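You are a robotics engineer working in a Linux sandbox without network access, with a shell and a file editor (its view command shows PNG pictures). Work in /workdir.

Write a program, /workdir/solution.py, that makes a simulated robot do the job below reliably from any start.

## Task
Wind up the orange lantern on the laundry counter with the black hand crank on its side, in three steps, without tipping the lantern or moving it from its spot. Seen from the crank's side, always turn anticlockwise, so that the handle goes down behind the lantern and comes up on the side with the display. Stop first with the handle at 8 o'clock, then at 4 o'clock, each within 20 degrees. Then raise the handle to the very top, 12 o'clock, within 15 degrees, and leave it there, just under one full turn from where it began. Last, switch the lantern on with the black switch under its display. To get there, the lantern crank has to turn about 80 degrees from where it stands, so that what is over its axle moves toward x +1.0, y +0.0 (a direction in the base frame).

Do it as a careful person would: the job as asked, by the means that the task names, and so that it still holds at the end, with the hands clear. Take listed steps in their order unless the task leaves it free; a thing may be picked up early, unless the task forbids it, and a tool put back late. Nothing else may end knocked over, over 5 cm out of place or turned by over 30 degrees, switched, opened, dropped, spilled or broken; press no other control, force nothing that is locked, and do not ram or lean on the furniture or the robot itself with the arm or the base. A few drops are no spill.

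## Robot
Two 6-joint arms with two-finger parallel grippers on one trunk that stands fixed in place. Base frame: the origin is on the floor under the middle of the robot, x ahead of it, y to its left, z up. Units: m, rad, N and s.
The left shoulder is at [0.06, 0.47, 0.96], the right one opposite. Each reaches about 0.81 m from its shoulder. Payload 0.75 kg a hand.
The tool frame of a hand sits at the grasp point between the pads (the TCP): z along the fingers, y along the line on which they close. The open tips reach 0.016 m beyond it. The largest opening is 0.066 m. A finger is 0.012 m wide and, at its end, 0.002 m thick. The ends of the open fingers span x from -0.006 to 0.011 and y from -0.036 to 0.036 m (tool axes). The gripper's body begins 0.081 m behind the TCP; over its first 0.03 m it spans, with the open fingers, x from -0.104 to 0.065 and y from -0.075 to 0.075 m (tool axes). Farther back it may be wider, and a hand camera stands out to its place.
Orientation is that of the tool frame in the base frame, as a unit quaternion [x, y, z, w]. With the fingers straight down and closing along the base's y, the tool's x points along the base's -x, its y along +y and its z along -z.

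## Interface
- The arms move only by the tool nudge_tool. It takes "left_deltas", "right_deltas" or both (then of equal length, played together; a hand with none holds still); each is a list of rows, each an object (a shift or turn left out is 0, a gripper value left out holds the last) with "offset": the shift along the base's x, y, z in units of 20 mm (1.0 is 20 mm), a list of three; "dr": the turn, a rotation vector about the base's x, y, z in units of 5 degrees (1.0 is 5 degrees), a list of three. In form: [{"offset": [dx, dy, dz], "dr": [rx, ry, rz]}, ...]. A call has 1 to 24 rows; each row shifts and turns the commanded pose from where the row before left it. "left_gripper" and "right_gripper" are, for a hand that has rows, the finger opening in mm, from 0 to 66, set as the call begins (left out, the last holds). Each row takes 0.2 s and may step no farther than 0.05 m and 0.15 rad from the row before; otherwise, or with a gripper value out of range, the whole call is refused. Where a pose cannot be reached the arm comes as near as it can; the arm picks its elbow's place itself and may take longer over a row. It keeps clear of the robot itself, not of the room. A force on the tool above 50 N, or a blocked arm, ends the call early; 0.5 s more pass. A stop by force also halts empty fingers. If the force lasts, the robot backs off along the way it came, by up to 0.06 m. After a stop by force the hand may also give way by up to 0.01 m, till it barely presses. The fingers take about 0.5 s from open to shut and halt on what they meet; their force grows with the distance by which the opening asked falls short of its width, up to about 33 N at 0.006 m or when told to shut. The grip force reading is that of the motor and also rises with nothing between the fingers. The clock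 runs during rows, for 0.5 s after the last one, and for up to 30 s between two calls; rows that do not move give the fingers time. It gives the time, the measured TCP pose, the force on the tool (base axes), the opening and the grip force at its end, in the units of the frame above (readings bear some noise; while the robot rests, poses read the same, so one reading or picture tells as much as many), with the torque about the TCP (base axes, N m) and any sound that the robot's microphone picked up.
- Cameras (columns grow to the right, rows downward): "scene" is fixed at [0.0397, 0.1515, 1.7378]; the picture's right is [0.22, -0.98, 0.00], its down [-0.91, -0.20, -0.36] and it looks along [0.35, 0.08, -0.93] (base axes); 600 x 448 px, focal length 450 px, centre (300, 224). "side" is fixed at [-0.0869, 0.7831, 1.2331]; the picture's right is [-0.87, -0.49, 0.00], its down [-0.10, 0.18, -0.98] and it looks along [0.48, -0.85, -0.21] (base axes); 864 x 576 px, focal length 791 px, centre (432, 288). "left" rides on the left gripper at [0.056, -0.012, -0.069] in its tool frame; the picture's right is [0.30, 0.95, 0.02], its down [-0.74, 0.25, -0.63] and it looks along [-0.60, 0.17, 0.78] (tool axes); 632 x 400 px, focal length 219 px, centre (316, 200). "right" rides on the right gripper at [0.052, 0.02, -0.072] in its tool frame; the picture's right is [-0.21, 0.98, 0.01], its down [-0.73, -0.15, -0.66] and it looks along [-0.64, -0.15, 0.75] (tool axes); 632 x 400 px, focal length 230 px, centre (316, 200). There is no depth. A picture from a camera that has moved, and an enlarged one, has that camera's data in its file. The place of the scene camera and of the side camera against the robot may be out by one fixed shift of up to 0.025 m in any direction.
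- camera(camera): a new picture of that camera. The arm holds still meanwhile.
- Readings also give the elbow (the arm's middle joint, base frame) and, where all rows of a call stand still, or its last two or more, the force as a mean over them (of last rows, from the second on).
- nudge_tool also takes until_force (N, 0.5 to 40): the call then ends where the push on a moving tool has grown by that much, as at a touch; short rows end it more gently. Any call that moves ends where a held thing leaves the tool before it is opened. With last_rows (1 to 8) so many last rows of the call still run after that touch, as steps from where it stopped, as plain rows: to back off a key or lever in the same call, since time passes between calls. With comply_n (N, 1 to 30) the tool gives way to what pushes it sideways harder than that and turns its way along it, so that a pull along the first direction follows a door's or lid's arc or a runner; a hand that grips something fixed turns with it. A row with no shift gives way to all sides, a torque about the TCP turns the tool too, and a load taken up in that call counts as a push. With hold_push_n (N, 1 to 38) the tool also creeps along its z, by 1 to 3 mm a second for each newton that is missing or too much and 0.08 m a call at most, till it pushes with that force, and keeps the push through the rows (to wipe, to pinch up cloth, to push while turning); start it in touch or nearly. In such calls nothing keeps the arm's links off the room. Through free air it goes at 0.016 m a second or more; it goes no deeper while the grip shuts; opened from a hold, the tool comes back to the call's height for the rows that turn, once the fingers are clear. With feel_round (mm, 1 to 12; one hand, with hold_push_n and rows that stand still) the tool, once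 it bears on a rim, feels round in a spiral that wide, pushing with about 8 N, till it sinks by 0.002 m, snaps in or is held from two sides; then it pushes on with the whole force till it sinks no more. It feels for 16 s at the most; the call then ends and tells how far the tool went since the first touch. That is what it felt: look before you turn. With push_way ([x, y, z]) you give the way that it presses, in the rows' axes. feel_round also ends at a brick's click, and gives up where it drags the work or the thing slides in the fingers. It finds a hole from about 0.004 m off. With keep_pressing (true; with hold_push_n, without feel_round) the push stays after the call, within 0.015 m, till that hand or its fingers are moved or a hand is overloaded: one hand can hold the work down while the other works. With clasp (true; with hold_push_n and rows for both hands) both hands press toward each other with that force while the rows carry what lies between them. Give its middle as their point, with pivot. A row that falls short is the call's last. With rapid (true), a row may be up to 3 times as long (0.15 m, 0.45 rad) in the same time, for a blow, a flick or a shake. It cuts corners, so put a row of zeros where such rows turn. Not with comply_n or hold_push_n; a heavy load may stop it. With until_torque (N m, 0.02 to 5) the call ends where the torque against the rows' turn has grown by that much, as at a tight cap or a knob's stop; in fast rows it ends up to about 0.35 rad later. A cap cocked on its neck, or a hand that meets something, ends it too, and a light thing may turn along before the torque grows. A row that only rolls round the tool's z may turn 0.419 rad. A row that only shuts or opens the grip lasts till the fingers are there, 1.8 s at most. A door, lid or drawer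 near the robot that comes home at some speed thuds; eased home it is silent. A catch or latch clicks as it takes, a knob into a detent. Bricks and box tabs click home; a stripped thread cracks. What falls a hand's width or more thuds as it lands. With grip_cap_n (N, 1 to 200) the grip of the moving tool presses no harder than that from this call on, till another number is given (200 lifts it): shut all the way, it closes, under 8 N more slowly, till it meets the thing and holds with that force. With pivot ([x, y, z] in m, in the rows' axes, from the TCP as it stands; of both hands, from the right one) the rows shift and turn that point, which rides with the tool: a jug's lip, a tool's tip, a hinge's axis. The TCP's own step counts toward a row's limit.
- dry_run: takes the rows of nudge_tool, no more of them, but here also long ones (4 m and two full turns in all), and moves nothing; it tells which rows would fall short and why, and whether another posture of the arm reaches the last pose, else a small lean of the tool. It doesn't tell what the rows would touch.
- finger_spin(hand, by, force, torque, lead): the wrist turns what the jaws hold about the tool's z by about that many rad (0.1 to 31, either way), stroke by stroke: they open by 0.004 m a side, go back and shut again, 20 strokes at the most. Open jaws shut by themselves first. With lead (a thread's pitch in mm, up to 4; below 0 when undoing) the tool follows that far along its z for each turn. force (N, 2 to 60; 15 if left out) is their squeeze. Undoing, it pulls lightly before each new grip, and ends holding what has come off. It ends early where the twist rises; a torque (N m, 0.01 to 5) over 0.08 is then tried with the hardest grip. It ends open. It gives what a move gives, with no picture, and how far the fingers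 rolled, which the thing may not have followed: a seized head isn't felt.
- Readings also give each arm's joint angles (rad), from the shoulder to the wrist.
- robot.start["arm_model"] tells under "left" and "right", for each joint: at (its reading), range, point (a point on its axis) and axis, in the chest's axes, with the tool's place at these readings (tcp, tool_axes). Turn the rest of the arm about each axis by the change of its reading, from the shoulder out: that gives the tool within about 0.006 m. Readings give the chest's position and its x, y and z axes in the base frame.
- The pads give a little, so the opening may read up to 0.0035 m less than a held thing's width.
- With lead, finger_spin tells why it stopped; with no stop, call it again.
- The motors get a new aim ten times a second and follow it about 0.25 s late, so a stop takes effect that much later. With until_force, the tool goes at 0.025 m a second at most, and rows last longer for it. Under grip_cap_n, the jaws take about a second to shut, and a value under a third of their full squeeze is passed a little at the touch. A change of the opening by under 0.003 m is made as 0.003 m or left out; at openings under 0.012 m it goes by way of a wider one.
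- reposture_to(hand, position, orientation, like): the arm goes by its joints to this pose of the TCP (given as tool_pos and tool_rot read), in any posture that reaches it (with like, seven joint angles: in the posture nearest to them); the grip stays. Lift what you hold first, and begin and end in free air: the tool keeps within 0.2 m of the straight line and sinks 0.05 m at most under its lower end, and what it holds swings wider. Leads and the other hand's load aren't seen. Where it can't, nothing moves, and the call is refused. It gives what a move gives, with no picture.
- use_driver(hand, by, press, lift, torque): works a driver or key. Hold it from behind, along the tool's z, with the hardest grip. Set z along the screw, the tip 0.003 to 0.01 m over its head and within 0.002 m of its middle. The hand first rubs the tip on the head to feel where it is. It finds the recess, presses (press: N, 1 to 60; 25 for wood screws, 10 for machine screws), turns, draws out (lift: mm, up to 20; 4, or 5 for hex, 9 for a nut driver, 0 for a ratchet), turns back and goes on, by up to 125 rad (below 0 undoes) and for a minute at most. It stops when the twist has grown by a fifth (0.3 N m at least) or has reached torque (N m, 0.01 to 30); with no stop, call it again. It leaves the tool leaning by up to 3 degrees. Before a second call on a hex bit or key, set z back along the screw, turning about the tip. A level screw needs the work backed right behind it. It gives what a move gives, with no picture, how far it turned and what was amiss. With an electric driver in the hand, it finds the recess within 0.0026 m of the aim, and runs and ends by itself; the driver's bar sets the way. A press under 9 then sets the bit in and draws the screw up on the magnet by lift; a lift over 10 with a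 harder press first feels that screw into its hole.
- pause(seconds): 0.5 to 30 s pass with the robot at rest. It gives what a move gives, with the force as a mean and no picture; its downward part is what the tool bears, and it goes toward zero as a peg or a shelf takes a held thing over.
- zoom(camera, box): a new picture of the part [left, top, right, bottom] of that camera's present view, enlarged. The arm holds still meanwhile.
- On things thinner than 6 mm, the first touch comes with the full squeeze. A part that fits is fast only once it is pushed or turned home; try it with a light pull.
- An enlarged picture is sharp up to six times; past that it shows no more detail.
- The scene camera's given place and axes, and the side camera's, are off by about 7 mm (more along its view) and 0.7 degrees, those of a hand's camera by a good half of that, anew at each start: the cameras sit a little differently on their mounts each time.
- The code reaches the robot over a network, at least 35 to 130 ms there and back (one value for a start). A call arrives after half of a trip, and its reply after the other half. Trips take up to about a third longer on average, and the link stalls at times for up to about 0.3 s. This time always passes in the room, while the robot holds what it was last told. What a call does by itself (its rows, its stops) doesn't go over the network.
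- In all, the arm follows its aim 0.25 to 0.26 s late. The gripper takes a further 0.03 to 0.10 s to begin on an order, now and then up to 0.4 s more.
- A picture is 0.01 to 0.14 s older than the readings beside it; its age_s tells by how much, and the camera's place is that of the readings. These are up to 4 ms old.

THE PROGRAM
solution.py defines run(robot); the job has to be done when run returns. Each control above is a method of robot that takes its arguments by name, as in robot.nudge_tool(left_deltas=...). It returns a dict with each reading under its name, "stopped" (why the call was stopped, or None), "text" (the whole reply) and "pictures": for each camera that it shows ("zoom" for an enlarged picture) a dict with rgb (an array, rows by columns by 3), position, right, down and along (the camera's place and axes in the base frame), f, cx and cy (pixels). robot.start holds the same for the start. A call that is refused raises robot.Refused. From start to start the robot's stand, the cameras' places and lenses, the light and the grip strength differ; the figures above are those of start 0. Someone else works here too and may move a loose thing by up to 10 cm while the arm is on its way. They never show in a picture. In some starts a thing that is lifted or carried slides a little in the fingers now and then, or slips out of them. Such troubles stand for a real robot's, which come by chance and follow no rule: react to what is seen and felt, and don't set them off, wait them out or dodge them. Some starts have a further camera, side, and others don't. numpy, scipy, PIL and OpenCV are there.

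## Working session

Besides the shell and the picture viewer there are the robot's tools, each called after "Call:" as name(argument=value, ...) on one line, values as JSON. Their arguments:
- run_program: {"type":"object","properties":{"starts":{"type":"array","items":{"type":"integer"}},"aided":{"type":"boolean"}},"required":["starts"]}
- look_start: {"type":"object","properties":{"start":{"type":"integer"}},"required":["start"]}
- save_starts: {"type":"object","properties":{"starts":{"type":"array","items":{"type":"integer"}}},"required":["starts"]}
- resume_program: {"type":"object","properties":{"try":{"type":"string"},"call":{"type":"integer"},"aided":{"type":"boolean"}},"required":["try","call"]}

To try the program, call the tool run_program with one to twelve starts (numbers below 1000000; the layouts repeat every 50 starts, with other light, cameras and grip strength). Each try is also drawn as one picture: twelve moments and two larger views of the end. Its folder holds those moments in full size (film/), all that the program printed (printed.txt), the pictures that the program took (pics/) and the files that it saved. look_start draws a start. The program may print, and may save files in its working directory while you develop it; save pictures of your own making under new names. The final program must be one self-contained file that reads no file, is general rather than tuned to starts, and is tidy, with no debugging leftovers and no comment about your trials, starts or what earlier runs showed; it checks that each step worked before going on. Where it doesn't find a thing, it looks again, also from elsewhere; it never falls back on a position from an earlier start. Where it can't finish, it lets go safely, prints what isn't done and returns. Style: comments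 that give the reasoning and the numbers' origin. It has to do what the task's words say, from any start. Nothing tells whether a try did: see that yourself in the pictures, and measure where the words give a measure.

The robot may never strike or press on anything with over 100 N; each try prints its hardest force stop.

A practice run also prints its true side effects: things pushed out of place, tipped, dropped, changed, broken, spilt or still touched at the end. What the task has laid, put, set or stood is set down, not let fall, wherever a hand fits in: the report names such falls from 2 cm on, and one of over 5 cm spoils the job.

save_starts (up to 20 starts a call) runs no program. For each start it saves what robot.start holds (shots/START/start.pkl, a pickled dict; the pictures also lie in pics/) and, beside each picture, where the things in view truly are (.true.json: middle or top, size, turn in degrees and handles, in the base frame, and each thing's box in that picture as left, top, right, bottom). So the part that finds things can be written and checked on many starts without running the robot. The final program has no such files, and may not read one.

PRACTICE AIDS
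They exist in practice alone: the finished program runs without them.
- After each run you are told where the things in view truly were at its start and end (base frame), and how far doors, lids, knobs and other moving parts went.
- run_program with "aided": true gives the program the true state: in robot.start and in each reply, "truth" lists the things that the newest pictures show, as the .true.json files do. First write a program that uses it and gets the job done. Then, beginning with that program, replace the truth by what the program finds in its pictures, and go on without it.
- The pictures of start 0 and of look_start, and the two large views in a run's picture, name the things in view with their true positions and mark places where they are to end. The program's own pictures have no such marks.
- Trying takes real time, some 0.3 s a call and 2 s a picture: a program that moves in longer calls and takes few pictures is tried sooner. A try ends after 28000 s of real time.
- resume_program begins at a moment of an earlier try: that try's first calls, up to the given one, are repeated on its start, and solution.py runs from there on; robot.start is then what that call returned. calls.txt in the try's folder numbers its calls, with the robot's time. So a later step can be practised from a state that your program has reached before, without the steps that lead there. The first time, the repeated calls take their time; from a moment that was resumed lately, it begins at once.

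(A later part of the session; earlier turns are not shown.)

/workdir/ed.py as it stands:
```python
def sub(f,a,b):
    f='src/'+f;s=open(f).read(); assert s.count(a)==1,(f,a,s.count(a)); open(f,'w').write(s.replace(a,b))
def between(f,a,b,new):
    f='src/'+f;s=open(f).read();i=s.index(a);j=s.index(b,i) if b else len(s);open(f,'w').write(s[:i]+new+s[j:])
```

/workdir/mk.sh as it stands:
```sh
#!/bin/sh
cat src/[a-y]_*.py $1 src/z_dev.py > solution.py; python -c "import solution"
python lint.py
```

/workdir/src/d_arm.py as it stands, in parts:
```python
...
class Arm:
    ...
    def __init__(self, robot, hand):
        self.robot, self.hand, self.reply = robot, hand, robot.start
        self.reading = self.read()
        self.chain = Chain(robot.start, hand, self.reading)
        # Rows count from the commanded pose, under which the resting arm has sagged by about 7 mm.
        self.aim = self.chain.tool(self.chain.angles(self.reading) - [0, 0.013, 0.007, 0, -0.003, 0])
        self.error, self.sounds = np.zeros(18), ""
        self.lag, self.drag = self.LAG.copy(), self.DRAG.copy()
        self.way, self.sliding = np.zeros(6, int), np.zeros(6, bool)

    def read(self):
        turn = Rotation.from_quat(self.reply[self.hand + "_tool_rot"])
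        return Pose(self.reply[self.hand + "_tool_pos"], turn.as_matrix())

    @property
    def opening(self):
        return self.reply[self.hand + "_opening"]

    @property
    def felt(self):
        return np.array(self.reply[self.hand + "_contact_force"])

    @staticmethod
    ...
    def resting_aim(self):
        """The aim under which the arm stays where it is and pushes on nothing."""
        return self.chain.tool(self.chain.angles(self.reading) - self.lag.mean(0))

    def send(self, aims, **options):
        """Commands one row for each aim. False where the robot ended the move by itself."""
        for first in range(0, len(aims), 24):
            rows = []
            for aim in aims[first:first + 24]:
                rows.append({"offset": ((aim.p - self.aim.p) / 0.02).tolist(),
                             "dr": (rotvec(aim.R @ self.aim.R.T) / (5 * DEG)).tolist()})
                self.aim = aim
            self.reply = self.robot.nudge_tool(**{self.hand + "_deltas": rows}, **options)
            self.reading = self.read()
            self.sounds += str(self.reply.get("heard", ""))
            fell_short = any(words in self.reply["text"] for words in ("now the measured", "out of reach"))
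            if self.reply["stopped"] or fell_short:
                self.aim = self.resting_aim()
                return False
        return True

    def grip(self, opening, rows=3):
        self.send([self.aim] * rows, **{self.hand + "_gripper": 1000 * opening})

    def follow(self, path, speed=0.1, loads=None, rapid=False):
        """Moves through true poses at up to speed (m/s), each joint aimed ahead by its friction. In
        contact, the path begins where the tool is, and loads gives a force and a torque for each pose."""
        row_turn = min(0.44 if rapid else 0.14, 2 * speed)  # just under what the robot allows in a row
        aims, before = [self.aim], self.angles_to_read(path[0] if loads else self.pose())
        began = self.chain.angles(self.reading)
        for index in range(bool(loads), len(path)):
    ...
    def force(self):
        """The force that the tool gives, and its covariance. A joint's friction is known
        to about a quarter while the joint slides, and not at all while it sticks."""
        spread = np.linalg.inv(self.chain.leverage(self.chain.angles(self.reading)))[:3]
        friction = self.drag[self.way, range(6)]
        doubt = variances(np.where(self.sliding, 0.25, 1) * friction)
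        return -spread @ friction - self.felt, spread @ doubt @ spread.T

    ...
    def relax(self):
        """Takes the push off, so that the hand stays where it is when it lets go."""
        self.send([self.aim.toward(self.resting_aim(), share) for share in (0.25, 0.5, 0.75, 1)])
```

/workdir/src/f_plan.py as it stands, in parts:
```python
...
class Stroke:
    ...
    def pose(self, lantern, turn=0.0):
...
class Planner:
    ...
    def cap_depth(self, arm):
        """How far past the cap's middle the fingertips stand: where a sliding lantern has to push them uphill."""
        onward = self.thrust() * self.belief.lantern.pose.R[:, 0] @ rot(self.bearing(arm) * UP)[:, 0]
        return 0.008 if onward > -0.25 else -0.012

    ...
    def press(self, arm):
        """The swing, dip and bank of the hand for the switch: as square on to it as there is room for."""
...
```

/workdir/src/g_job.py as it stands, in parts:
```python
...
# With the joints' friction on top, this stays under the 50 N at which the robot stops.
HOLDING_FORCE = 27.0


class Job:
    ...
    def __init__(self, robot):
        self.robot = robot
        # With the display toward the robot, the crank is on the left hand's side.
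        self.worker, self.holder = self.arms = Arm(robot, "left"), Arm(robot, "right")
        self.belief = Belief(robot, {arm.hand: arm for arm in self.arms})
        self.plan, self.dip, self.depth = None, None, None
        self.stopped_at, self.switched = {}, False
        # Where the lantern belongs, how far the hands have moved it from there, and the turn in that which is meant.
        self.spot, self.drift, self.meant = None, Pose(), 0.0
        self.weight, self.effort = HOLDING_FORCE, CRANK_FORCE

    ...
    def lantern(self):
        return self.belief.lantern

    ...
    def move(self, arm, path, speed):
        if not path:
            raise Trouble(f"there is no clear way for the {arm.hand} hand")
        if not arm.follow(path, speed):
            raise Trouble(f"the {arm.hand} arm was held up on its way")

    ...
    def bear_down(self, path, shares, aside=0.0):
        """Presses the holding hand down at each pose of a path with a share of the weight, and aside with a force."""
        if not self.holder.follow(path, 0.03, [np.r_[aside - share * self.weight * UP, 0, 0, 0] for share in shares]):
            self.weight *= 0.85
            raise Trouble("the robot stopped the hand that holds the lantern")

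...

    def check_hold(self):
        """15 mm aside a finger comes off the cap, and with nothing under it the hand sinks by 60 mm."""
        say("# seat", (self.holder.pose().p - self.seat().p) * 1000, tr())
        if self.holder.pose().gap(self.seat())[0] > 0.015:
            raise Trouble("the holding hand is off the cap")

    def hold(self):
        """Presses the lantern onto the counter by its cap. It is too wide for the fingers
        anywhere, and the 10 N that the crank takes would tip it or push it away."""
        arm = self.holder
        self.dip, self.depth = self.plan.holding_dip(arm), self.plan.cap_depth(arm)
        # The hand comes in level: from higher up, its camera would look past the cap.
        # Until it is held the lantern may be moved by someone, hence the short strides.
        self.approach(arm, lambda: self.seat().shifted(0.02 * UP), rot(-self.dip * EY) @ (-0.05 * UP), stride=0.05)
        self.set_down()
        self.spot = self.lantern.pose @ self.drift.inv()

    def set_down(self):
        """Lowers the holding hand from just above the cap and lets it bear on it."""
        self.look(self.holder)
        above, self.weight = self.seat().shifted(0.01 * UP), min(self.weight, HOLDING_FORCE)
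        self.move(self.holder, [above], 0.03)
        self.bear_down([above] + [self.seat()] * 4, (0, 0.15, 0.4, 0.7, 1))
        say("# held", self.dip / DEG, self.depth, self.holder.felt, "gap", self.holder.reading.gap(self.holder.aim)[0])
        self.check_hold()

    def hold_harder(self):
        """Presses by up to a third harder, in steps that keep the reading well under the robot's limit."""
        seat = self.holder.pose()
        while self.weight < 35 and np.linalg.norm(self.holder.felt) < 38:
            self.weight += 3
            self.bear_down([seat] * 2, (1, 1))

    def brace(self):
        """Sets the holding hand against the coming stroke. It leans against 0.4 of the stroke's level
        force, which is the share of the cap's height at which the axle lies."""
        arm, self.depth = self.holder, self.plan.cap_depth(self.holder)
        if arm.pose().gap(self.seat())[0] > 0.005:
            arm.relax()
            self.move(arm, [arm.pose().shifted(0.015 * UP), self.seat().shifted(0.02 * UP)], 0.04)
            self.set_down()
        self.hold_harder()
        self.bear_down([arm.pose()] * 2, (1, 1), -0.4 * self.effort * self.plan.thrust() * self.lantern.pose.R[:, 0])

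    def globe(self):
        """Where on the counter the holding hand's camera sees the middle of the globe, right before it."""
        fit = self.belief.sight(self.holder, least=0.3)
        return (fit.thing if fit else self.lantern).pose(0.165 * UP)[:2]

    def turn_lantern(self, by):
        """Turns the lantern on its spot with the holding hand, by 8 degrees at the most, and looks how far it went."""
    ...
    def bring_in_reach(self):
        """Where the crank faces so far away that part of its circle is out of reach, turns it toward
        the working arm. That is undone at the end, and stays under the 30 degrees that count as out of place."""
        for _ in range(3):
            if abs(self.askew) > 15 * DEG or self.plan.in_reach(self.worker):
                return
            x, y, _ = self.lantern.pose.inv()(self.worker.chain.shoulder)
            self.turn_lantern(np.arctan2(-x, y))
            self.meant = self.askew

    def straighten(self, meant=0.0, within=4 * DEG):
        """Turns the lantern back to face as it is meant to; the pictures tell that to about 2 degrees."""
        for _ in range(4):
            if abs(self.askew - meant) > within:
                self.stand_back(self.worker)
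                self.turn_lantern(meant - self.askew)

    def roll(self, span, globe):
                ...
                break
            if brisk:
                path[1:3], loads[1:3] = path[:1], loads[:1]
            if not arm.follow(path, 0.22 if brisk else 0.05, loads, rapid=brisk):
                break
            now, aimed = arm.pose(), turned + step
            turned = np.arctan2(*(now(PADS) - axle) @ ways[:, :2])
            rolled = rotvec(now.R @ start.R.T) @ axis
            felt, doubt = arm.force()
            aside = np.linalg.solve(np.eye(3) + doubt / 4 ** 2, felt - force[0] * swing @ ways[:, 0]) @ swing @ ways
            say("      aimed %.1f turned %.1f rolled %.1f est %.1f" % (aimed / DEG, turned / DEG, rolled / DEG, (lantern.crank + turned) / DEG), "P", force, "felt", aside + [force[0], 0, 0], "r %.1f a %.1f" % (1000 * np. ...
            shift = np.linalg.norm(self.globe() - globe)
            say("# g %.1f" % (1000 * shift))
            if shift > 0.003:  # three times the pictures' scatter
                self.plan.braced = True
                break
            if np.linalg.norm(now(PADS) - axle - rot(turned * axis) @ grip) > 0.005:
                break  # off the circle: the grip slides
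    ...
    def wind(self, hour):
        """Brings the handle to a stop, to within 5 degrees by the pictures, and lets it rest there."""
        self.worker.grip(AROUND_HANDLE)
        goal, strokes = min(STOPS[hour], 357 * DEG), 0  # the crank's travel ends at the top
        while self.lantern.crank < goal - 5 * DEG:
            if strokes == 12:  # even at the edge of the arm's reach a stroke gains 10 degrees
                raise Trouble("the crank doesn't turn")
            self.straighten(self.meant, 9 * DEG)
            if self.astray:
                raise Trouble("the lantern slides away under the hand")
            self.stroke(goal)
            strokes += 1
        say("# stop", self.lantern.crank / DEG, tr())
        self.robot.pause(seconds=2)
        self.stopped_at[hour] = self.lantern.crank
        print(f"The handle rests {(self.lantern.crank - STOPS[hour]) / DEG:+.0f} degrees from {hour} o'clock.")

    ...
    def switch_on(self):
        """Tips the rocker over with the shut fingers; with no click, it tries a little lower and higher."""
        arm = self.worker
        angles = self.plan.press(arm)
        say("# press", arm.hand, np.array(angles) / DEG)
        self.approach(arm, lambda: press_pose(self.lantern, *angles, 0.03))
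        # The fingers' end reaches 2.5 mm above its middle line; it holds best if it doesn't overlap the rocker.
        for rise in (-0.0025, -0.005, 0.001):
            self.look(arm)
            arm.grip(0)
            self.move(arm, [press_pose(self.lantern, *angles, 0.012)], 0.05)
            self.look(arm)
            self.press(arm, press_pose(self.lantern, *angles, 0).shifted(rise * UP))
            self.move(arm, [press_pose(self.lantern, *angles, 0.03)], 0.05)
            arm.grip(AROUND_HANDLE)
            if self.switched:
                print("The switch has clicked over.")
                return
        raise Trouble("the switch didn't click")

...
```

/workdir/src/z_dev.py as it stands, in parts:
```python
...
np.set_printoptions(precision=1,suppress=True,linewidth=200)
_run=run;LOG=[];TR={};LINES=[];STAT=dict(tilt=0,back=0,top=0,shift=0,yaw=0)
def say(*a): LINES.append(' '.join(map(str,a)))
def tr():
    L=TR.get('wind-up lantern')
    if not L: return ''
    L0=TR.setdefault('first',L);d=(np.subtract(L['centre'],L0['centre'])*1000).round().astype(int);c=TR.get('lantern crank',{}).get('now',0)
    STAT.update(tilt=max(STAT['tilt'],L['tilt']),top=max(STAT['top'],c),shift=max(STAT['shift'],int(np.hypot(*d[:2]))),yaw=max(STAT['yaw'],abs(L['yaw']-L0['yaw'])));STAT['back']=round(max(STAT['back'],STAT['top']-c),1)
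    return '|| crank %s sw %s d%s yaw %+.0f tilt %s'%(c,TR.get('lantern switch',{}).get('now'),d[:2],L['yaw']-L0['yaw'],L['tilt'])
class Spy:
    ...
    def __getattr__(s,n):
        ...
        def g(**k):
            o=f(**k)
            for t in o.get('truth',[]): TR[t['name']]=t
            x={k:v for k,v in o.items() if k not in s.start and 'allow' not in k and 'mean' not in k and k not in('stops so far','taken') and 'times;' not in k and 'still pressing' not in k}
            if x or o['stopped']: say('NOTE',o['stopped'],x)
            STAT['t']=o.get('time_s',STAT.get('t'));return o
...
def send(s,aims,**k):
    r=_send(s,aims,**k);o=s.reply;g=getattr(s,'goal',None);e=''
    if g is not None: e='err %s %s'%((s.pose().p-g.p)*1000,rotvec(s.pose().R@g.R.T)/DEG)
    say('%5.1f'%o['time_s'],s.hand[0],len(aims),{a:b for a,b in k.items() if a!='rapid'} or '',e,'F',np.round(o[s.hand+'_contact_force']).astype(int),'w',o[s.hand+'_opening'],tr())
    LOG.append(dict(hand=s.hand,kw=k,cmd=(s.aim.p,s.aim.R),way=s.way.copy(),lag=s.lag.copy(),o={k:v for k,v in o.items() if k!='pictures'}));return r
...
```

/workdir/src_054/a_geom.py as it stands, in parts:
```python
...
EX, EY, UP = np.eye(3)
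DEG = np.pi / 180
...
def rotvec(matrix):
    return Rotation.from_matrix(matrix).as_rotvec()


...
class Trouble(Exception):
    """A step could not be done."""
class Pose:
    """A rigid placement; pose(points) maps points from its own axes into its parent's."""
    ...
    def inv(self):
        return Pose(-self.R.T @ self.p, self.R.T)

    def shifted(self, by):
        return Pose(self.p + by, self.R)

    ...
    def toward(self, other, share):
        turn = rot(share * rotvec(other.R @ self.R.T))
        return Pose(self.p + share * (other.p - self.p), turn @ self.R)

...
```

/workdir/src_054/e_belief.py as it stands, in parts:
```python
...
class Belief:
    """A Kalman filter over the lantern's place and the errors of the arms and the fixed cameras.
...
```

```bash
cd /workdir && grep -n "STROKE 50/58" runs/058_start63/trace.txt; awk 'NR>=1' runs/058_start63/trace.txt | grep -n "" | sed -n '/STROKE 50\/54:28/,$p' | cut -c1-210 | sed -E 's/ +/ /g' | head -60; tail -3 runs/058_start63/calls.txt | cut -c1-300
```

```text
421:STROKE 50/58:29 e5 True
393:STROKE 50/54:28 e8 True
394:370.8 l 11 err [ 0.2 -0.2 1. ] [0. 0.1 0.2] F [ 2 -3 6] w 0.0403 || crank 300.1 sw -10.0 d[-3 -1] yaw +23 tilt 0
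395: pic 95 q0.68 n443 [ 0.6 -0.3 0. ] [-0.2 0.2 0.1 -0.1] crank 300.6 sup 0.63 115 chi 0 || crank 300.1 sw -10.0 d[-3 -1] yaw +23 tilt 0
396: pic 96 q0.64 n306 [ 1.1 -0.8 0.1] [-0.1 -0.2 0.4 -0. ] crank 300.6 sup 0.00 0 chi 2 || crank 300.1 sw -10.0 d[-3 -1] yaw +23 tilt 0
397:374.1 l 4 {'left_gripper': 0} err [-0.5 -0. -0.6] [ 0.2 -0.5 -0.3] F [ 4 -2 4] w 0.016 || crank 300.1 sw -10.0 d[-3 -1] yaw +23 tilt 0
398:375.6 l 5 err [-1.3 0.8 -3.6] [ 0.5 -0.2 -0.3] F [-28 21 -8] w 0.0158 || crank 302.1 sw -10.0 d[-3 -1] yaw +23 tilt 0
399: aimed 7.0 turned 2.2 rolled 7.4 est 302.7 P [8.2 0. 0. ] felt [15.2 -5.1 -2.8] r 44.6 a 75.8
400: pic 97 q0.63 n309 [ 1.8 -1. 0. ] [-0.1 -0.3 0.4 -0. ] crank 300.6 sup 0.00 0 chi 3 || crank 302.2 sw -10.0 d[-3 -1] yaw +23 tilt 0
401:# g 0.6
402:377.8 l 3 err [ 0.2 0.2 -1. ] [ 0.3 -0.5 -0.1] F [-24 15 -13] w 0.0156 || crank 307.5 sw -10.0 d[-3 -1] yaw +23 tilt 0
403: aimed 8.7 turned 7.8 rolled 14.0 est 308.4 P [10.2 2.6 1.4] felt [15.5 1.1 0.4] r 44.7 a 75.9
404: pic 98 q0.63 n300 [ 1.3 -1. 0.1] [-0.1 -0.2 1. 0. ] crank 300.6 sup 0.00 0 chi 3 || crank 307.5 sw -10.0 d[-3 -1] yaw +23 tilt 0
405:# g 0.4
406:379.6 l 2 err [-0.2 0.5 -1.5] [ 0.1 -0.8 0.1] F [-30 19 -14] w 0.0156 || crank 316.2 sw -10.0 d[-3 -1] yaw +23 tilt 0
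407: aimed 18.0 turned 16.3 rolled 24.0 est 316.9 P [10.5 2. 1.2] felt [15.8 1.1 0.4] r 44.6 a 76.0
408: pic 99 q0.64 n298 [ 1.6 -1. 0.1] [-0.1 -0.3 0.3 -0. ] crank 300.6 sup 0.00 0 chi 2 || crank 316.3 sw -10.0 d[-3 -1] yaw +23 tilt 0
409:# g 0.5
410:381.4 l 2 err [ 0.5 0.3 -1.1] [ 0.5 -0.7 -0. ] F [-36 25 -15] w 0.0156 || crank 327.4 sw -10.0 d[-3 -1] yaw +23 tilt 0
411: aimed 28.2 turned 27.8 rolled 36.1 est 328.4 P [11.2 1.5 1. ] felt [10.2 1.6 -0.2] r 44.3 a 76.1
412: pic 100 q0.63 n332 [ 1.7 -1.1 0.1] [-0. -0.2 0.2 -0. ] crank 300.6 sup 0.00 0 chi 2 || crank 327.5 sw -10.0 d[-3 -1] yaw +23 tilt 0
413:# g 0.8
414:384.1 l 4 err [-0.5 0.8 -0.8] [ 0.8 -1.3 -0.7] F [14 -6 7] w 0.0152 || crank 327.6 sw -10.0 d[-2 -1] yaw +24 tilt 0
415:385.5 l 3 {'left_gripper': 40.0} err [-9.2 -3.6 -2.5] [ 1.6 -1.2 -2. ] F [-9 6 -1] w 0.0403 || crank 327.6 sw -10.0 d[-2 0] yaw +24 tilt 0
416: pic 101 q0.68 n474 [-0.1 0.5 0.6] [-0.1 -0.1 0.5 -0.5] crank 327.9 sup 0.62 104 chi 0 || crank 327.6 sw -10.0 d[-2 0] yaw +24 tilt 0
417:# sweep q0.68 crank 327.9 sup 0.62 104 || crank 327.6 sw -10.0 d[-2 0] yaw +24 tilt 0
418:# slid [-1.7 -1.9] 24.6
419:# seat [0.9 0.8 0.2] || crank 327.6 sw -10.0 d[-2 0] yaw +24 tilt 0
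420:388.6 r 1 err [-0.2 0.7 -0.1] [ 0.2 -0. 0.1] F [-1 -2 -1] w 0.0659 || crank 327.6 sw -10.0 d[-2 0] yaw +24 tilt 0
421:STROKE 50/58:29 e5 True
422:393.8 l 10 err [ -9.2 -3.7 -10.8] [ 2.7 -0.5 -0.9] F [ 16 -13 -4] w 0.0403 || crank 327.6 sw -10.0 d[-3 0] yaw +28 tilt 0
423: pic 102 q0.60 n441 [-0.2 0.6 0.1] [-0.2 0.1 3.4 0.1] crank 328.0 sup 0.43 110 chi 30 || crank 327.6 sw -10.0 d[-3 0] yaw +28 tilt 0
424:# LOOK AGAIN
425: pic 103 q0.68 n438 [-0. 0.5 0.1] [-0.2 0.2 4. -0.1] crank 327.8 sup 0.59 111 chi 0 || crank 327.6 sw -10.0 d[-3 0] yaw +28 tilt 0
426:396.8 l 2 err [-4.6 -1.6 -5.2] [ 1.2 -0.2 -0.2] F [ 16 -12 -5] w 0.0403 || crank 327.6 sw -10.0 d[-3 0] yaw +28 tilt 0
427:397.7 l 2 err [-4.7 -1.2 -3.6] [ 1. -0.1 -0.1] F [ 2 -2 -8] w 0.0403 || crank 327.6 sw -10.0 d[-3 0] yaw +28 tilt 0
428:398.9 l 3 err [-3.6 -2.3 -0.5] [ 0.5 -0.3 -0.5] F [-12 11 3] w 0.0403 || crank 327.6 sw -10.0 d[-3 0] yaw +28 tilt 0
429:399.9 l 2 err [-1.1 -1.4 0.9] [-0.1 -0.3 -0. ] F [-8 7 4] w 0.0403 || crank 327.6 sw -10.0 d[-3 0] yaw +28 tilt 0
430: pic 104 q0.63 n285 [ 0.5 0. -0. ] [ 0. -0.3 -1. -0. ] crank 327.8 sup 0.00 0 chi 2 || crank 327.6 sw -10.0 d[-3 0] yaw +28 tilt 0
431:402.2 l 4 {'left_gripper': 0} err [-1.3 -1.2 -0.4] [ 0.2 -0.6 -0.2] F [-12 8 1] w 0.0161 || crank 327.6 sw -10.0 d[-3 0] yaw +28 tilt 0
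432:403.6 l 4 err [ 1.2 1.2 -2.8] [ 0.5 -0.4 0.1] F [-20 12 -4] w 0.016 || crank 327.6 sw -10.0 d[0 0] yaw +26 tilt 0
433: aimed 7.3 turned 6.4 rolled 7.5 est 334.2 P [9.2 0. 0. ] felt [ 8.1 0.8 -0. ] r 42.3 a 76.0
434: pic 105 q0.64 n287 [ 3.6 -0.9 0.1] [-0. -0.1 -0.1 -0. ] crank 327.8 sup 0.00 0 chi 2 || crank 327.6 sw -10.0 d[0 0] yaw +26 tilt 0
435:# g 3.7
436:405.7 l 4 err [ 1.2 1.5 -2.9] [ 1. -1. -0.6] F [ 6 -4 0] w 0.0158 || crank 327.6 sw -10.0 d[1 0] yaw +26 tilt 0
437:407.0 l 3 {'left_gripper': 40.0} err [ 1.6 1.6 -2.6] [ 0.9 -1. -0.3] F [ 6 -3 1] w 0.0397 || crank 327.7 sw -10.0 d[0 0] yaw +26 tilt 0
438: pic 106 q0.66 n461 [ 3.2 -0.5 0.1] [-0.1 -0.1 -1.3 -6.3] crank 328.0 sup 0.57 126 chi 1 || crank 327.7 sw -10.0 d[0 0] yaw +26 tilt 0
439:# sweep q0.66 crank 328.0 sup 0.57 126 || crank 327.7 sw -10.0 d[0 0] yaw +26 tilt 0
440:# slid [-0. 0.5] 27.2
441:# seat [-1.7 0.8 0.7] || crank 327.7 sw -10.0 d[0 0] yaw +26 tilt 0
442:# TROUBLE the lantern slides away under the hand
443:410.5 l 4 err [ 1.2 1.9 -3.4] [ 1.2 -0.8 -0.4] F [-2 1 -2] w 0.0397 || crank 327.6 sw -10.0 d[0 0] yaw +26 tilt 0
444:412.7 l 8 err [ 0.3 0.4 -3.2] [ 0.3 0.3 -0.1] F [ 16 -13 -3] w 0.0397 || crank 327.6 sw -10.0 d[0 0] yaw +26 tilt 0
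445:421.1 l 26 err [-0.9 0.5 2.7] [-0.4 -0.2 -0.1] F [ 5 -6 -3] w 0.0397 || crank 327.6 sw -10.0 d[0 0] yaw +26 tilt 0
446:422.5 r 4 err [ 9. 3.4 74.6] [ 6.2 -7.5 -0.7] F [ 0 2 -8] w 0.0659 || crank 327.6 sw -10.0 d[0 0] yaw +26 tilt 0
447:425.9 r 14 err [ 5.7 -3.2 87.6] [ 6.6 -9. -0.6] F [ 7 4 -1] w 0.0659 || crank 327.6 sw -10.0 d[0 0] yaw +26 tilt 0
448:427.3 r 4 err [ 5.7 -2.7 88.6] [ 6.6 -9.1 -0.6] F [-2 -5 -8] w 0.0659 || crank 327.6 sw -10.0 d[0 0] yaw +26 tilt 0
449:429.3 r 7 err [0.9 1.6 2.2] [ 0.6 -0.2 -0.1] F [0 0 7] w 0.0659 || crank 327.6 sw -10.0 d[0 0] yaw +26 tilt 0
292 425.9 s nudge_tool
293 427.3 s nudge_tool
294 429.3 s nudge_tool
```

```bash
cd /workdir && cat > q1.py <<'E'
import pickle,numpy as np,sys
np.set_printoptions(precision=4,suppress=True,linewidth=200)
L=pickle.load(open('runs/058_start63/log.pkl','rb'))
for e in L:
    if 'o' in e and 374<e['o']['time_s']<395:
        o=e['o'];print(o['time_s'],e['hand'],'L',np.round(o['left_contact_force']),'%.0f'%np.linalg.norm(o['left_contact_force']),'R',np.round(o['right_contact_force']),'%.0f'%np.linalg.norm(o['right_contact_force']),np.array(o['right_tool_pos']),np.array(o['left_tool_pos']))
        if 381<o['time_s']<385: print(o['text'][:1200]);print([k for k in o])
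E
python q1.py
```

```text
374.1 left L [ 4. -2.  4.] 6 R [ 7.  4. 43.] 44 [ 0.4838 -0.0933  1.1045] [ 0.4883 -0.009   0.9882]
375.6 left L [-28.  21.  -8.] 35 R [ 7.  2. 43.] 44 [ 0.4839 -0.0934  1.1045] [ 0.4885 -0.0102  0.9889]
377.8 left L [-24.  15. -13.] 31 R [ 6.  5. 43.] 43 [ 0.4837 -0.0932  1.1045] [ 0.4898 -0.0116  0.9924]
379.6 left L [-30.  19. -14.] 38 R [ 7.  4. 43.] 44 [ 0.4838 -0.0933  1.1045] [ 0.4925 -0.0141  0.9974]
381.4 left L [-36.  25. -15.] 46 R [ 7.  5. 42.] 42 [ 0.484  -0.0935  1.1045] [ 0.4974 -0.0175  1.0029]
time_s: 381.4
left_tool_pos: [0.4974, -0.0175, 1.0029]
left_tool_rot: [0.793, 0.464, -0.225, 0.325]
left_contact_force: [-36.1, 25.1, -14.6]
left_ft_torque: [-0.14, -0.23, -0.2]
left_opening: 0.0156
left_finger_force: 22.0
left_joint angles: [0.653, 0.859, 0.0, 0.616, 0.7, 1.237, -1.517]
left_elbow: [0.2712, 0.3091, 1.1108]
right_tool_pos: [0.484, -0.0935, 1.1045]
right_tool_rot: [-0.327, 0.778, 0.172, 0.508]
right_contact_force: [6.9, 4.7, 41.6]
right_ft_torque: [-0.11, -0.06, -0.37]
right_opening: 0.0661
right_finger_force: 0.2
right_joint angles: [0.728, 0.112, 0.0, 1.669, -0.014, 0.229, -0.059]
right_elbow: [0.1289, -0.408, 1.251]
left joints allow a turn about the tool's z of: [1.571, -4.538]
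chest position: [-0.0005, 0.0003, 0.9601]
chest axes: [[1.0, 0.0, 0.0005], [0.0, 1.0, -0.0003], [-0.0005, 0.0003, 1.0]]
['stopped', 'text', 'time_s', 'left_tool_pos', 'left_tool_rot', 'left_contact_force', 'left_ft_torque', 'left_opening', 'left_finger_force', 'left_joint angles', 'left_elbow', 'right_tool_pos', 'right_tool_rot', 'right_contact_force', 'right_ft_torque', 'right_opening', 'right_finger_force', 'right_joint angles', 'right_elbow', "left joints allow a turn about the tool's z of", 'chest position', 'chest axes', 'truth']
384.1 left L [14. -6.  7.] 17 R [ 0.  1. -0.] 1 [ 0.4839 -0.0926  1.1043] [ 0.4964 -0.017   1.0031]
time_s: 384.1
left_tool_pos: [0.4964, -0.017, 1.0031]
left_tool_rot: [0.798, 0.458, -0.221, 0.324]
left_contact_force: [13.9, -6.0, 7.1]
left_ft_torque: [-0.11, -0.05, 0.14]
left_opening: 0.0152
left_finger_force: 22.0
left_joint angles: [0.654, 0.853, 0.0, 0.62, 0.693, 1.239, -1.531]
left_elbow: [0.27, 0.3082, 1.1119]
right_tool_pos: [0.4839, -0.0926, 1.1043]
right_tool_rot: [-0.328, 0.777, 0.173, 0.509]
right_contact_force: [0.1, 1.3, -0.1]
right_ft_torque: [0.12, -0.17, 0.06]
right_opening: 0.0659
right_finger_force: 0.0
right_joint angles: [0.728, 0.113, 0.0, 1.669, -0.007, 0.227, -0.065]
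right_elbow: [0.1289, -0.408, 1.251]
left joints allow a turn about the tool's z of: [1.396, -4.538]
chest position: [-0.0, -0.0, 0.9601]
chest axes: [[1.0, 0.0, 0.0001], [0.0, 1.0, 0.0], [-0.0001, 0.0, 1.0]]
['stopped', 'text', 'time_s', 'left_tool_pos', 'left_tool_rot', 'left_contact_force', 'left_ft_torque', 'left_opening', 'left_finger_force', 'left_joint angles', 'left_elbow', 'right_tool_pos', 'right_tool_rot', 'right_contact_force', 'right_ft_torque', 'right_opening', 'right_finger_force', 'right_joint angles', 'right_elbow', "left joints allow a turn about the tool's z of", 'chest position', 'chest axes', 'truth']
385.5 left L [-9.  6. -1.] 11 R [ 0. -0. -1.] 1 [ 0.4838 -0.0926  1.1043] [ 0.4876 -0.0214  1.0014]
388.6 right L [-8.  6. -1.] 10 R [-1. -2. -1.] 2 [ 0.4839 -0.0927  1.1043] [ 0.4875 -0.0214  1.0014]
393.8 left L [ 16. -13.  -4.] 21 R [-1. -1. -2.] 2 [ 0.4835 -0.0922  1.1044] [ 0.4921 -0.0185  0.9936]
```

```bash
cd /workdir && cp -r src src_058 && cat > q1.py <<'E'
import pickle,numpy as np,sys,glob
np.set_printoptions(precision=4,suppress=True,linewidth=200)
for f in sorted(glob.glob('runs/0[2-5]*/log.pkl')):
    t=open(f.replace('log.pkl','trace.txt')).read()
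    if 'passed its limit' not in t and 'now the measured' not in t: continue
    L=[e for e in pickle.load(open(f,'rb')) if 'o' in e]
    for i,e in enumerate(L):
        if e['o']['stopped'] or 'now the measured' in e['o']['text']:
            print(f,str(e['o']['stopped'])[:90])
            for x in L[max(i-1,0):i+2]:
                o=x['o'];print('   ',o['time_s'],x['hand'],'L',np.round(o['left_contact_force']),'R',np.round(o['right_contact_force']),np.array(o['right_tool_pos']))
E
python q1.py | head -70
```

```text
runs/020_start1/log.pkl stopped in row 2 (right hand): the force on the tool passed its limit at 50 N (the reading
    26.6 right L [-11.   7.  -6.] R [-4. -6. 26.] [0.4697 0.045  1.1116]
    28.1 right L [ 3. -2.  3.] R [4. 3. 4.] [0.4694 0.0455 1.1125]
    31.9 right L [ 4. -2.  4.] R [4. 5. 5.] [0.4679 0.0432 1.1124]
runs/020_start1/log.pkl stopped in row 15 (right hand): the force on the tool passed its limit at 50 N (the readin
    28.1 right L [ 3. -2.  3.] R [4. 3. 4.] [0.4694 0.0455 1.1125]
    31.9 right L [ 4. -2.  4.] R [4. 5. 5.] [0.4679 0.0432 1.1124]
    33.4 left L [ 6. -2.  4.] R [-1. -2.  1.] [0.4679 0.0431 1.1124]
runs/021_start6/log.pkl stopped in row 2 (right hand): the force on the tool passed its limit at 50 N (the reading
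    24.9 right L [  9. -13.   8.] R [ 6.  7. 29.] [0.4625 0.0684 1.103 ]
    26.3 right L [-1. -1.  1.] R [6. 7. 5.] [0.4621 0.0692 1.1034]
runs/033_start7/log.pkl stopped in row 5 (right hand): the force on the tool passed its limit at 50 N (the reading
    25.1 right L [ 12. -12.   8.] R [-1. -2. 28.] [0.481  0.074  1.1122]
    27.0 right L [-1.  1. -2.] R [1. 4. 1.] [0.4802 0.0748 1.112 ]
    28.4 left L [-10.  11. -12.] R [ 1.  2. -0.] [0.4802 0.0748 1.112 ]
runs/043_start1072/log.pkl stopped in row 18 (left hand): the force on the tool passed its limit at 56 N (the reading
    7.8 left L [-1. -3.  6.] R [-2. -5. -3.] [ 0.2757 -0.0891  1.0735]
    9.1 left L [-1. -2.  5.] R [-2. -5. -4.] [ 0.2757 -0.0891  1.0735]
runs/043_start1072/log.pkl stopped in row 3 (left hand): the arm was blocked (forearm on something outside); the comm
    168.7 left L [-1. -1. -3.] R [ 3.  3. 34.] [0.4946 0.0034 1.1156]
    169.8 left L [ 2. -3.  2.] R [-5. -5. -2.] [0.4942 0.0035 1.1164]
    171.2 left L [ 4. -2.  1.] R [-2.  0.  1.] [0.4942 0.0035 1.1164]
runs/043_start1072/log.pkl stopped in row 10 (left hand): the arm was blocked; the commanded pose is now the measured
    253.9 left L [ 10. -14.   8.] R [12.  9. 35.] [ 0.476  -0.0148  1.1158]
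    259.3 left L [ -9.   7. -10.] R [0. 1. 1.] [ 0.4757 -0.0148  1.1164]
    260.6 left L [-9.  8. -9.] R [1. 1. 0.] [ 0.4756 -0.0148  1.1164]
runs/043_start1072/log.pkl stopped in row 13 (left hand): the arm was blocked; the commanded pose is now the measured
    297.5 left L [ 12. -14.   8.] R [13. 13. 38.] [ 0.4761 -0.0153  1.116 ]
    303.5 left L [-5.  3. -7.] R [1. 1. 2.] [ 0.4759 -0.0153  1.1168]
    304.8 left L [-5.  3. -7.] R [1. 1. 2.] [ 0.4759 -0.0153  1.1168]
runs/058_start3/log.pkl stopped in row 6 (left hand): the force on the tool passed its limit at 50 N (the readings
    244.2 left L [-30.   6.  -0.] R [ -2. -13.  21.] [ 0.4469 -0.0691  1.1081]
    246.0 left L [ 16. -10.   2.] R [ 0. -2. -2.] [ 0.4465 -0.0676  1.1103]
    247.4 left L [13. -7.  2.] R [ 2. -1. -1.] [ 0.4465 -0.0679  1.1102]
```

```bash
cd /workdir && cat > e1.py <<'E'
from ed import *
f='d_arm.py'
sub(f,'''        self.robot, self.hand, self.reply = robot, hand, robot.start
        self.reading = self.read()
''','''        self.robot, self.hand, self.mate = robot, hand, None
        self.read(robot.start)
''')
sub(f,'''    def read(self):
        turn = Rotation.from_quat(self.reply[self.hand + "_tool_rot"])
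        return Pose(self.reply[self.hand + "_tool_pos"], turn.as_matrix())

    @property
    def opening(self):
        return self.reply[self.hand + "_opening"]

    @property
    def felt(self):
        return np.array(self.reply[self.hand + "_contact_force"])
''','''    def read(self, reply):
        turn = Rotation.from_quat(reply[self.hand + "_tool_rot"])
        self.reading = Pose(reply[self.hand + "_tool_pos"], turn.as_matrix())
        self.opening, self.felt = reply[self.hand + "_opening"], np.array(reply[self.hand + "_contact_force"])

    @property
    def pressing(self):
        """Whether the aim lies farther beyond the tool than sag and friction explain."""
        return self.reading.gap(self.aim)[0] > 0.035

    @property
    def slack(self):
        """Whether an arm that should press gives less than half of the 300 N/m of its softest posture."""
        gap = self.reading.p - self.aim.p
        return self.pressing and self.felt @ gap < 150 * gap @ gap
''')
between(f,'    def send(self','    def grip(','''    def send(self, aims, **options):
        """Commands one row for each aim. False where the robot ended the move by itself."""
        for first in range(0, len(aims), 24):
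            rows, stood, began = [], self.reading, self.aim
            for aim in aims[first:first + 24]:
                rows.append({"offset": ((aim.p - self.aim.p) / 0.02).tolist(),
                             "dr": (rotvec(aim.R @ self.aim.R.T) / (5 * DEG)).tolist()})
                self.aim = aim
            reply = self.robot.nudge_tool(**{self.hand + "_deltas": rows}, **options)
            self.read(reply)
            self.mate.read(reply)
            self.sounds += str(reply.get("heard", ""))
            if reply["stopped"]:  # a stop takes the push off both arms
                self.aim, self.mate.aim = self.resting_aim(), self.mate.resting_aim()
            elif any(words in reply["text"] for words in ("now the measured", "out of reach")):
                self.aim = self.resting_aim()
            elif self.slack or self.mate.slack:
                # So does a reading of 50 N between two calls, unreported; the rows then count from where the tool stood.
                self.aim = Pose(stood.p + self.aim.p - began.p, self.aim.R @ began.R.T @ stood.R)
                self.mate.aim = self.mate.reading
            else:
                continue
            return False
        return True

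''')
sub(f,'''        self.send([self.aim.toward(self.resting_aim(), share) for share in (0.25, 0.5, 0.75, 1)])''',
'''        for _ in range(2):
            if self.send([self.aim.toward(self.resting_aim(), share) for share in (0.25, 0.5, 0.75, 1)]):
                return''')
f='z_dev.py'
sub(f,"o=s.reply;g=","o=LAST[0];g=")
sub(f,"            o=f(**k)\n","            o=f(**k);LAST[:]=[o]\n")
sub(f,"_run=run;LOG=[];","_run=run;LAST=[];LOG=[];")
sub(f,"'w',o[s.hand+'_opening'],tr())","'H%.0f'%np.linalg.norm(o['right_contact_force']),'w',o[s.hand+'_opening'],tr())\n    for h in 'left','right': STAT[h[0].upper()]=max(STAT.get(h[0].upper(),0),round(np.linalg.norm(o[h+'_contact_force'])))\n    if not r: say('NOTE send failed')")
f='f_plan.py'
sub(f,'''        """How far past the cap's middle the fingertips stand: where a sliding lantern has to push them uphill."""
''','''        """How far past the cap's middle the fingertips stand. Its far slope brings their pads to bear, but
        also urges the lantern toward the arm; where the stroke does so too, they stand on the ridge instead."""
''')
sub(f,"else -0.012","else -0.002")
f='g_job.py'
sub(f,'''        self.belief = Belief(robot,''','''        self.worker.mate, self.holder.mate = self.holder, self.worker
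        self.belief = Belief(robot,''')
between(f,'    def check_hold','    def hold(self','''    def check_hold(self):
        """15 mm aside a finger comes off the cap, and with nothing under it the hand sinks by 60 mm."""
        say("# seat", (self.holder.pose().p - self.seat().p) * 1000, tr())
        if self.holder.pose().gap(self.seat())[0] > 0.015:
            raise Trouble("the holding hand is off the cap")
        if not self.holder.pressing:
            self.bear_down([self.holder.pose()] * 5, RISING)

''')
sub(f,"self.bear_down([above] + [self.seat()] * 4, (0, 0.15, 0.4, 0.7, 1))","self.bear_down([above] + [self.seat()] * 4, RISING)")
sub(f,"HOLDING_FORCE = 27.0\n","HOLDING_FORCE = 27.0\nRISING = 0, 0.15, 0.4, 0.7, 1  # shares of that force, for taking it up gently\n")
between(f,'    def hold_harder','    def globe','''    def brace(self):
        """Seats the holding hand for the coming stroke, and presses by up to a third harder,
        in steps that keep the reading well under the robot's limit."""
        arm, self.depth = self.holder, self.plan.cap_depth(self.holder)
        if arm.pose().gap(self.seat())[0] > 0.005:
            arm.relax()
            self.move(arm, [arm.pose().shifted(0.015 * UP), self.seat().shifted(0.02 * UP)], 0.04)
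            self.set_down()
        seat = arm.pose()
        while self.weight < 35 and np.linalg.norm(arm.felt) < 38:
            self.weight += 2
            self.bear_down([seat] * 2, (1, 1))
        say("# braced", self.weight, arm.felt)

''')
sub(f,'''            felt, doubt = arm.force()
''','''            if np.linalg.norm(arm.felt) > 42:
                break  # a stretched arm's friction takes the reading near the robot's limit
            felt, doubt = arm.force()
''')
sub(f,"self.straighten(self.meant, 9 * DEG)","self.straighten(self.meant, 9 * DEG - abs(self.meant) / 5)")
sub(f,"self.turn_lantern(np.arctan2(-x, y))","self.turn_lantern(np.sign(-x) * 19 * DEG - self.askew)")
sub(f,"            x, y, _ = self.lantern.pose.inv()(self.worker.chain.shoulder)\n            self.turn_lantern(np.sign(-x)","            x = self.lantern.pose.inv()(self.worker.chain.shoulder)[0]\n            self.turn_lantern(np.sign(-x)")
sub(f,'''        angles = self.plan.press(arm)
''','''        angles, self.weight = self.plan.press(arm), min(self.weight, HOLDING_FORCE)
''')
sub(f,"if strokes == 12:  # even at the edge of the arm's reach a stroke gains 10 degrees","if strokes == 16:  # even at the edge of the arm's reach a stroke gains 8 degrees")
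E
python e1.py && ./mk.sh && grep -n "\.reply" src/*.py; cat lint.py
```

```text
unused member Fit support
import ast,builtins,symtable,sys,re
src=open('solution.py').read().split('# ---- development wrapper')[0]
top=symtable.symtable(src,'s','exec');G={s.get_name() for s in top.get_symbols() if s.is_assigned() or s.is_imported()}|set(dir(builtins))|{'say','tr'}
used=set()
def walk(t):
    for s in t.get_symbols():
        if s.is_global() and s.is_referenced():
            used.add(s.get_name())
            if s.get_name() not in G: print('UNDEFINED',t.get_name(),s.get_name())
    for c in t.get_children(): walk(c)
walk(top)
for s in top.get_symbols():
    if (s.is_assigned() or s.is_imported()) and s.get_name() not in used and s.get_name()!='run': print('unused global',s.get_name())
T=ast.parse(src);loads={n.attr for n in ast.walk(T) if isinstance(n,ast.Attribute) and isinstance(n.ctx,ast.Load)}
defs=set()
for c in T.body:
    if isinstance(c,ast.ClassDef):
        own={m.name for m in c.body if isinstance(m,ast.FunctionDef)}|{n.attr for n in ast.walk(c) if isinstance(n,ast.Attribute) and isinstance(n.ctx,ast.Store)}|{t.id for m in c.body if isinstance(m,ast.Assign) for t in m.targets if isinstance(t,ast.Name)}
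        for n in own:
            if n not in loads and not n.startswith('__'): print('unused member',c.name,n)
        if not c.bases:
            for n in ast.walk(c):
                if isinstance(n,ast.Attribute) and isinstance(n.value,ast.Name) and n.value.id=='self' and n.attr not in own: print('UNDEFINED self.',c.name,n.attr)
for f in ast.walk(T):
    if isinstance(f,ast.FunctionDef):
        st={n.id for n in ast.walk(f) if isinstance(n,ast.Name) and isinstance(n.ctx,ast.Store)}|{a.arg for a in f.args.args}
        ld={n.id for n in ast.walk(f) if isinstance(n,ast.Name) and isinstance(n.ctx,ast.Load)}
        for n in st-ld-{'_','self'}: print('unused local',f.name,n)
for i,l in enumerate(src.split('\n')):
    if len(l)>122 and 'say(' not in l: print('long',i+1,len(l))
```

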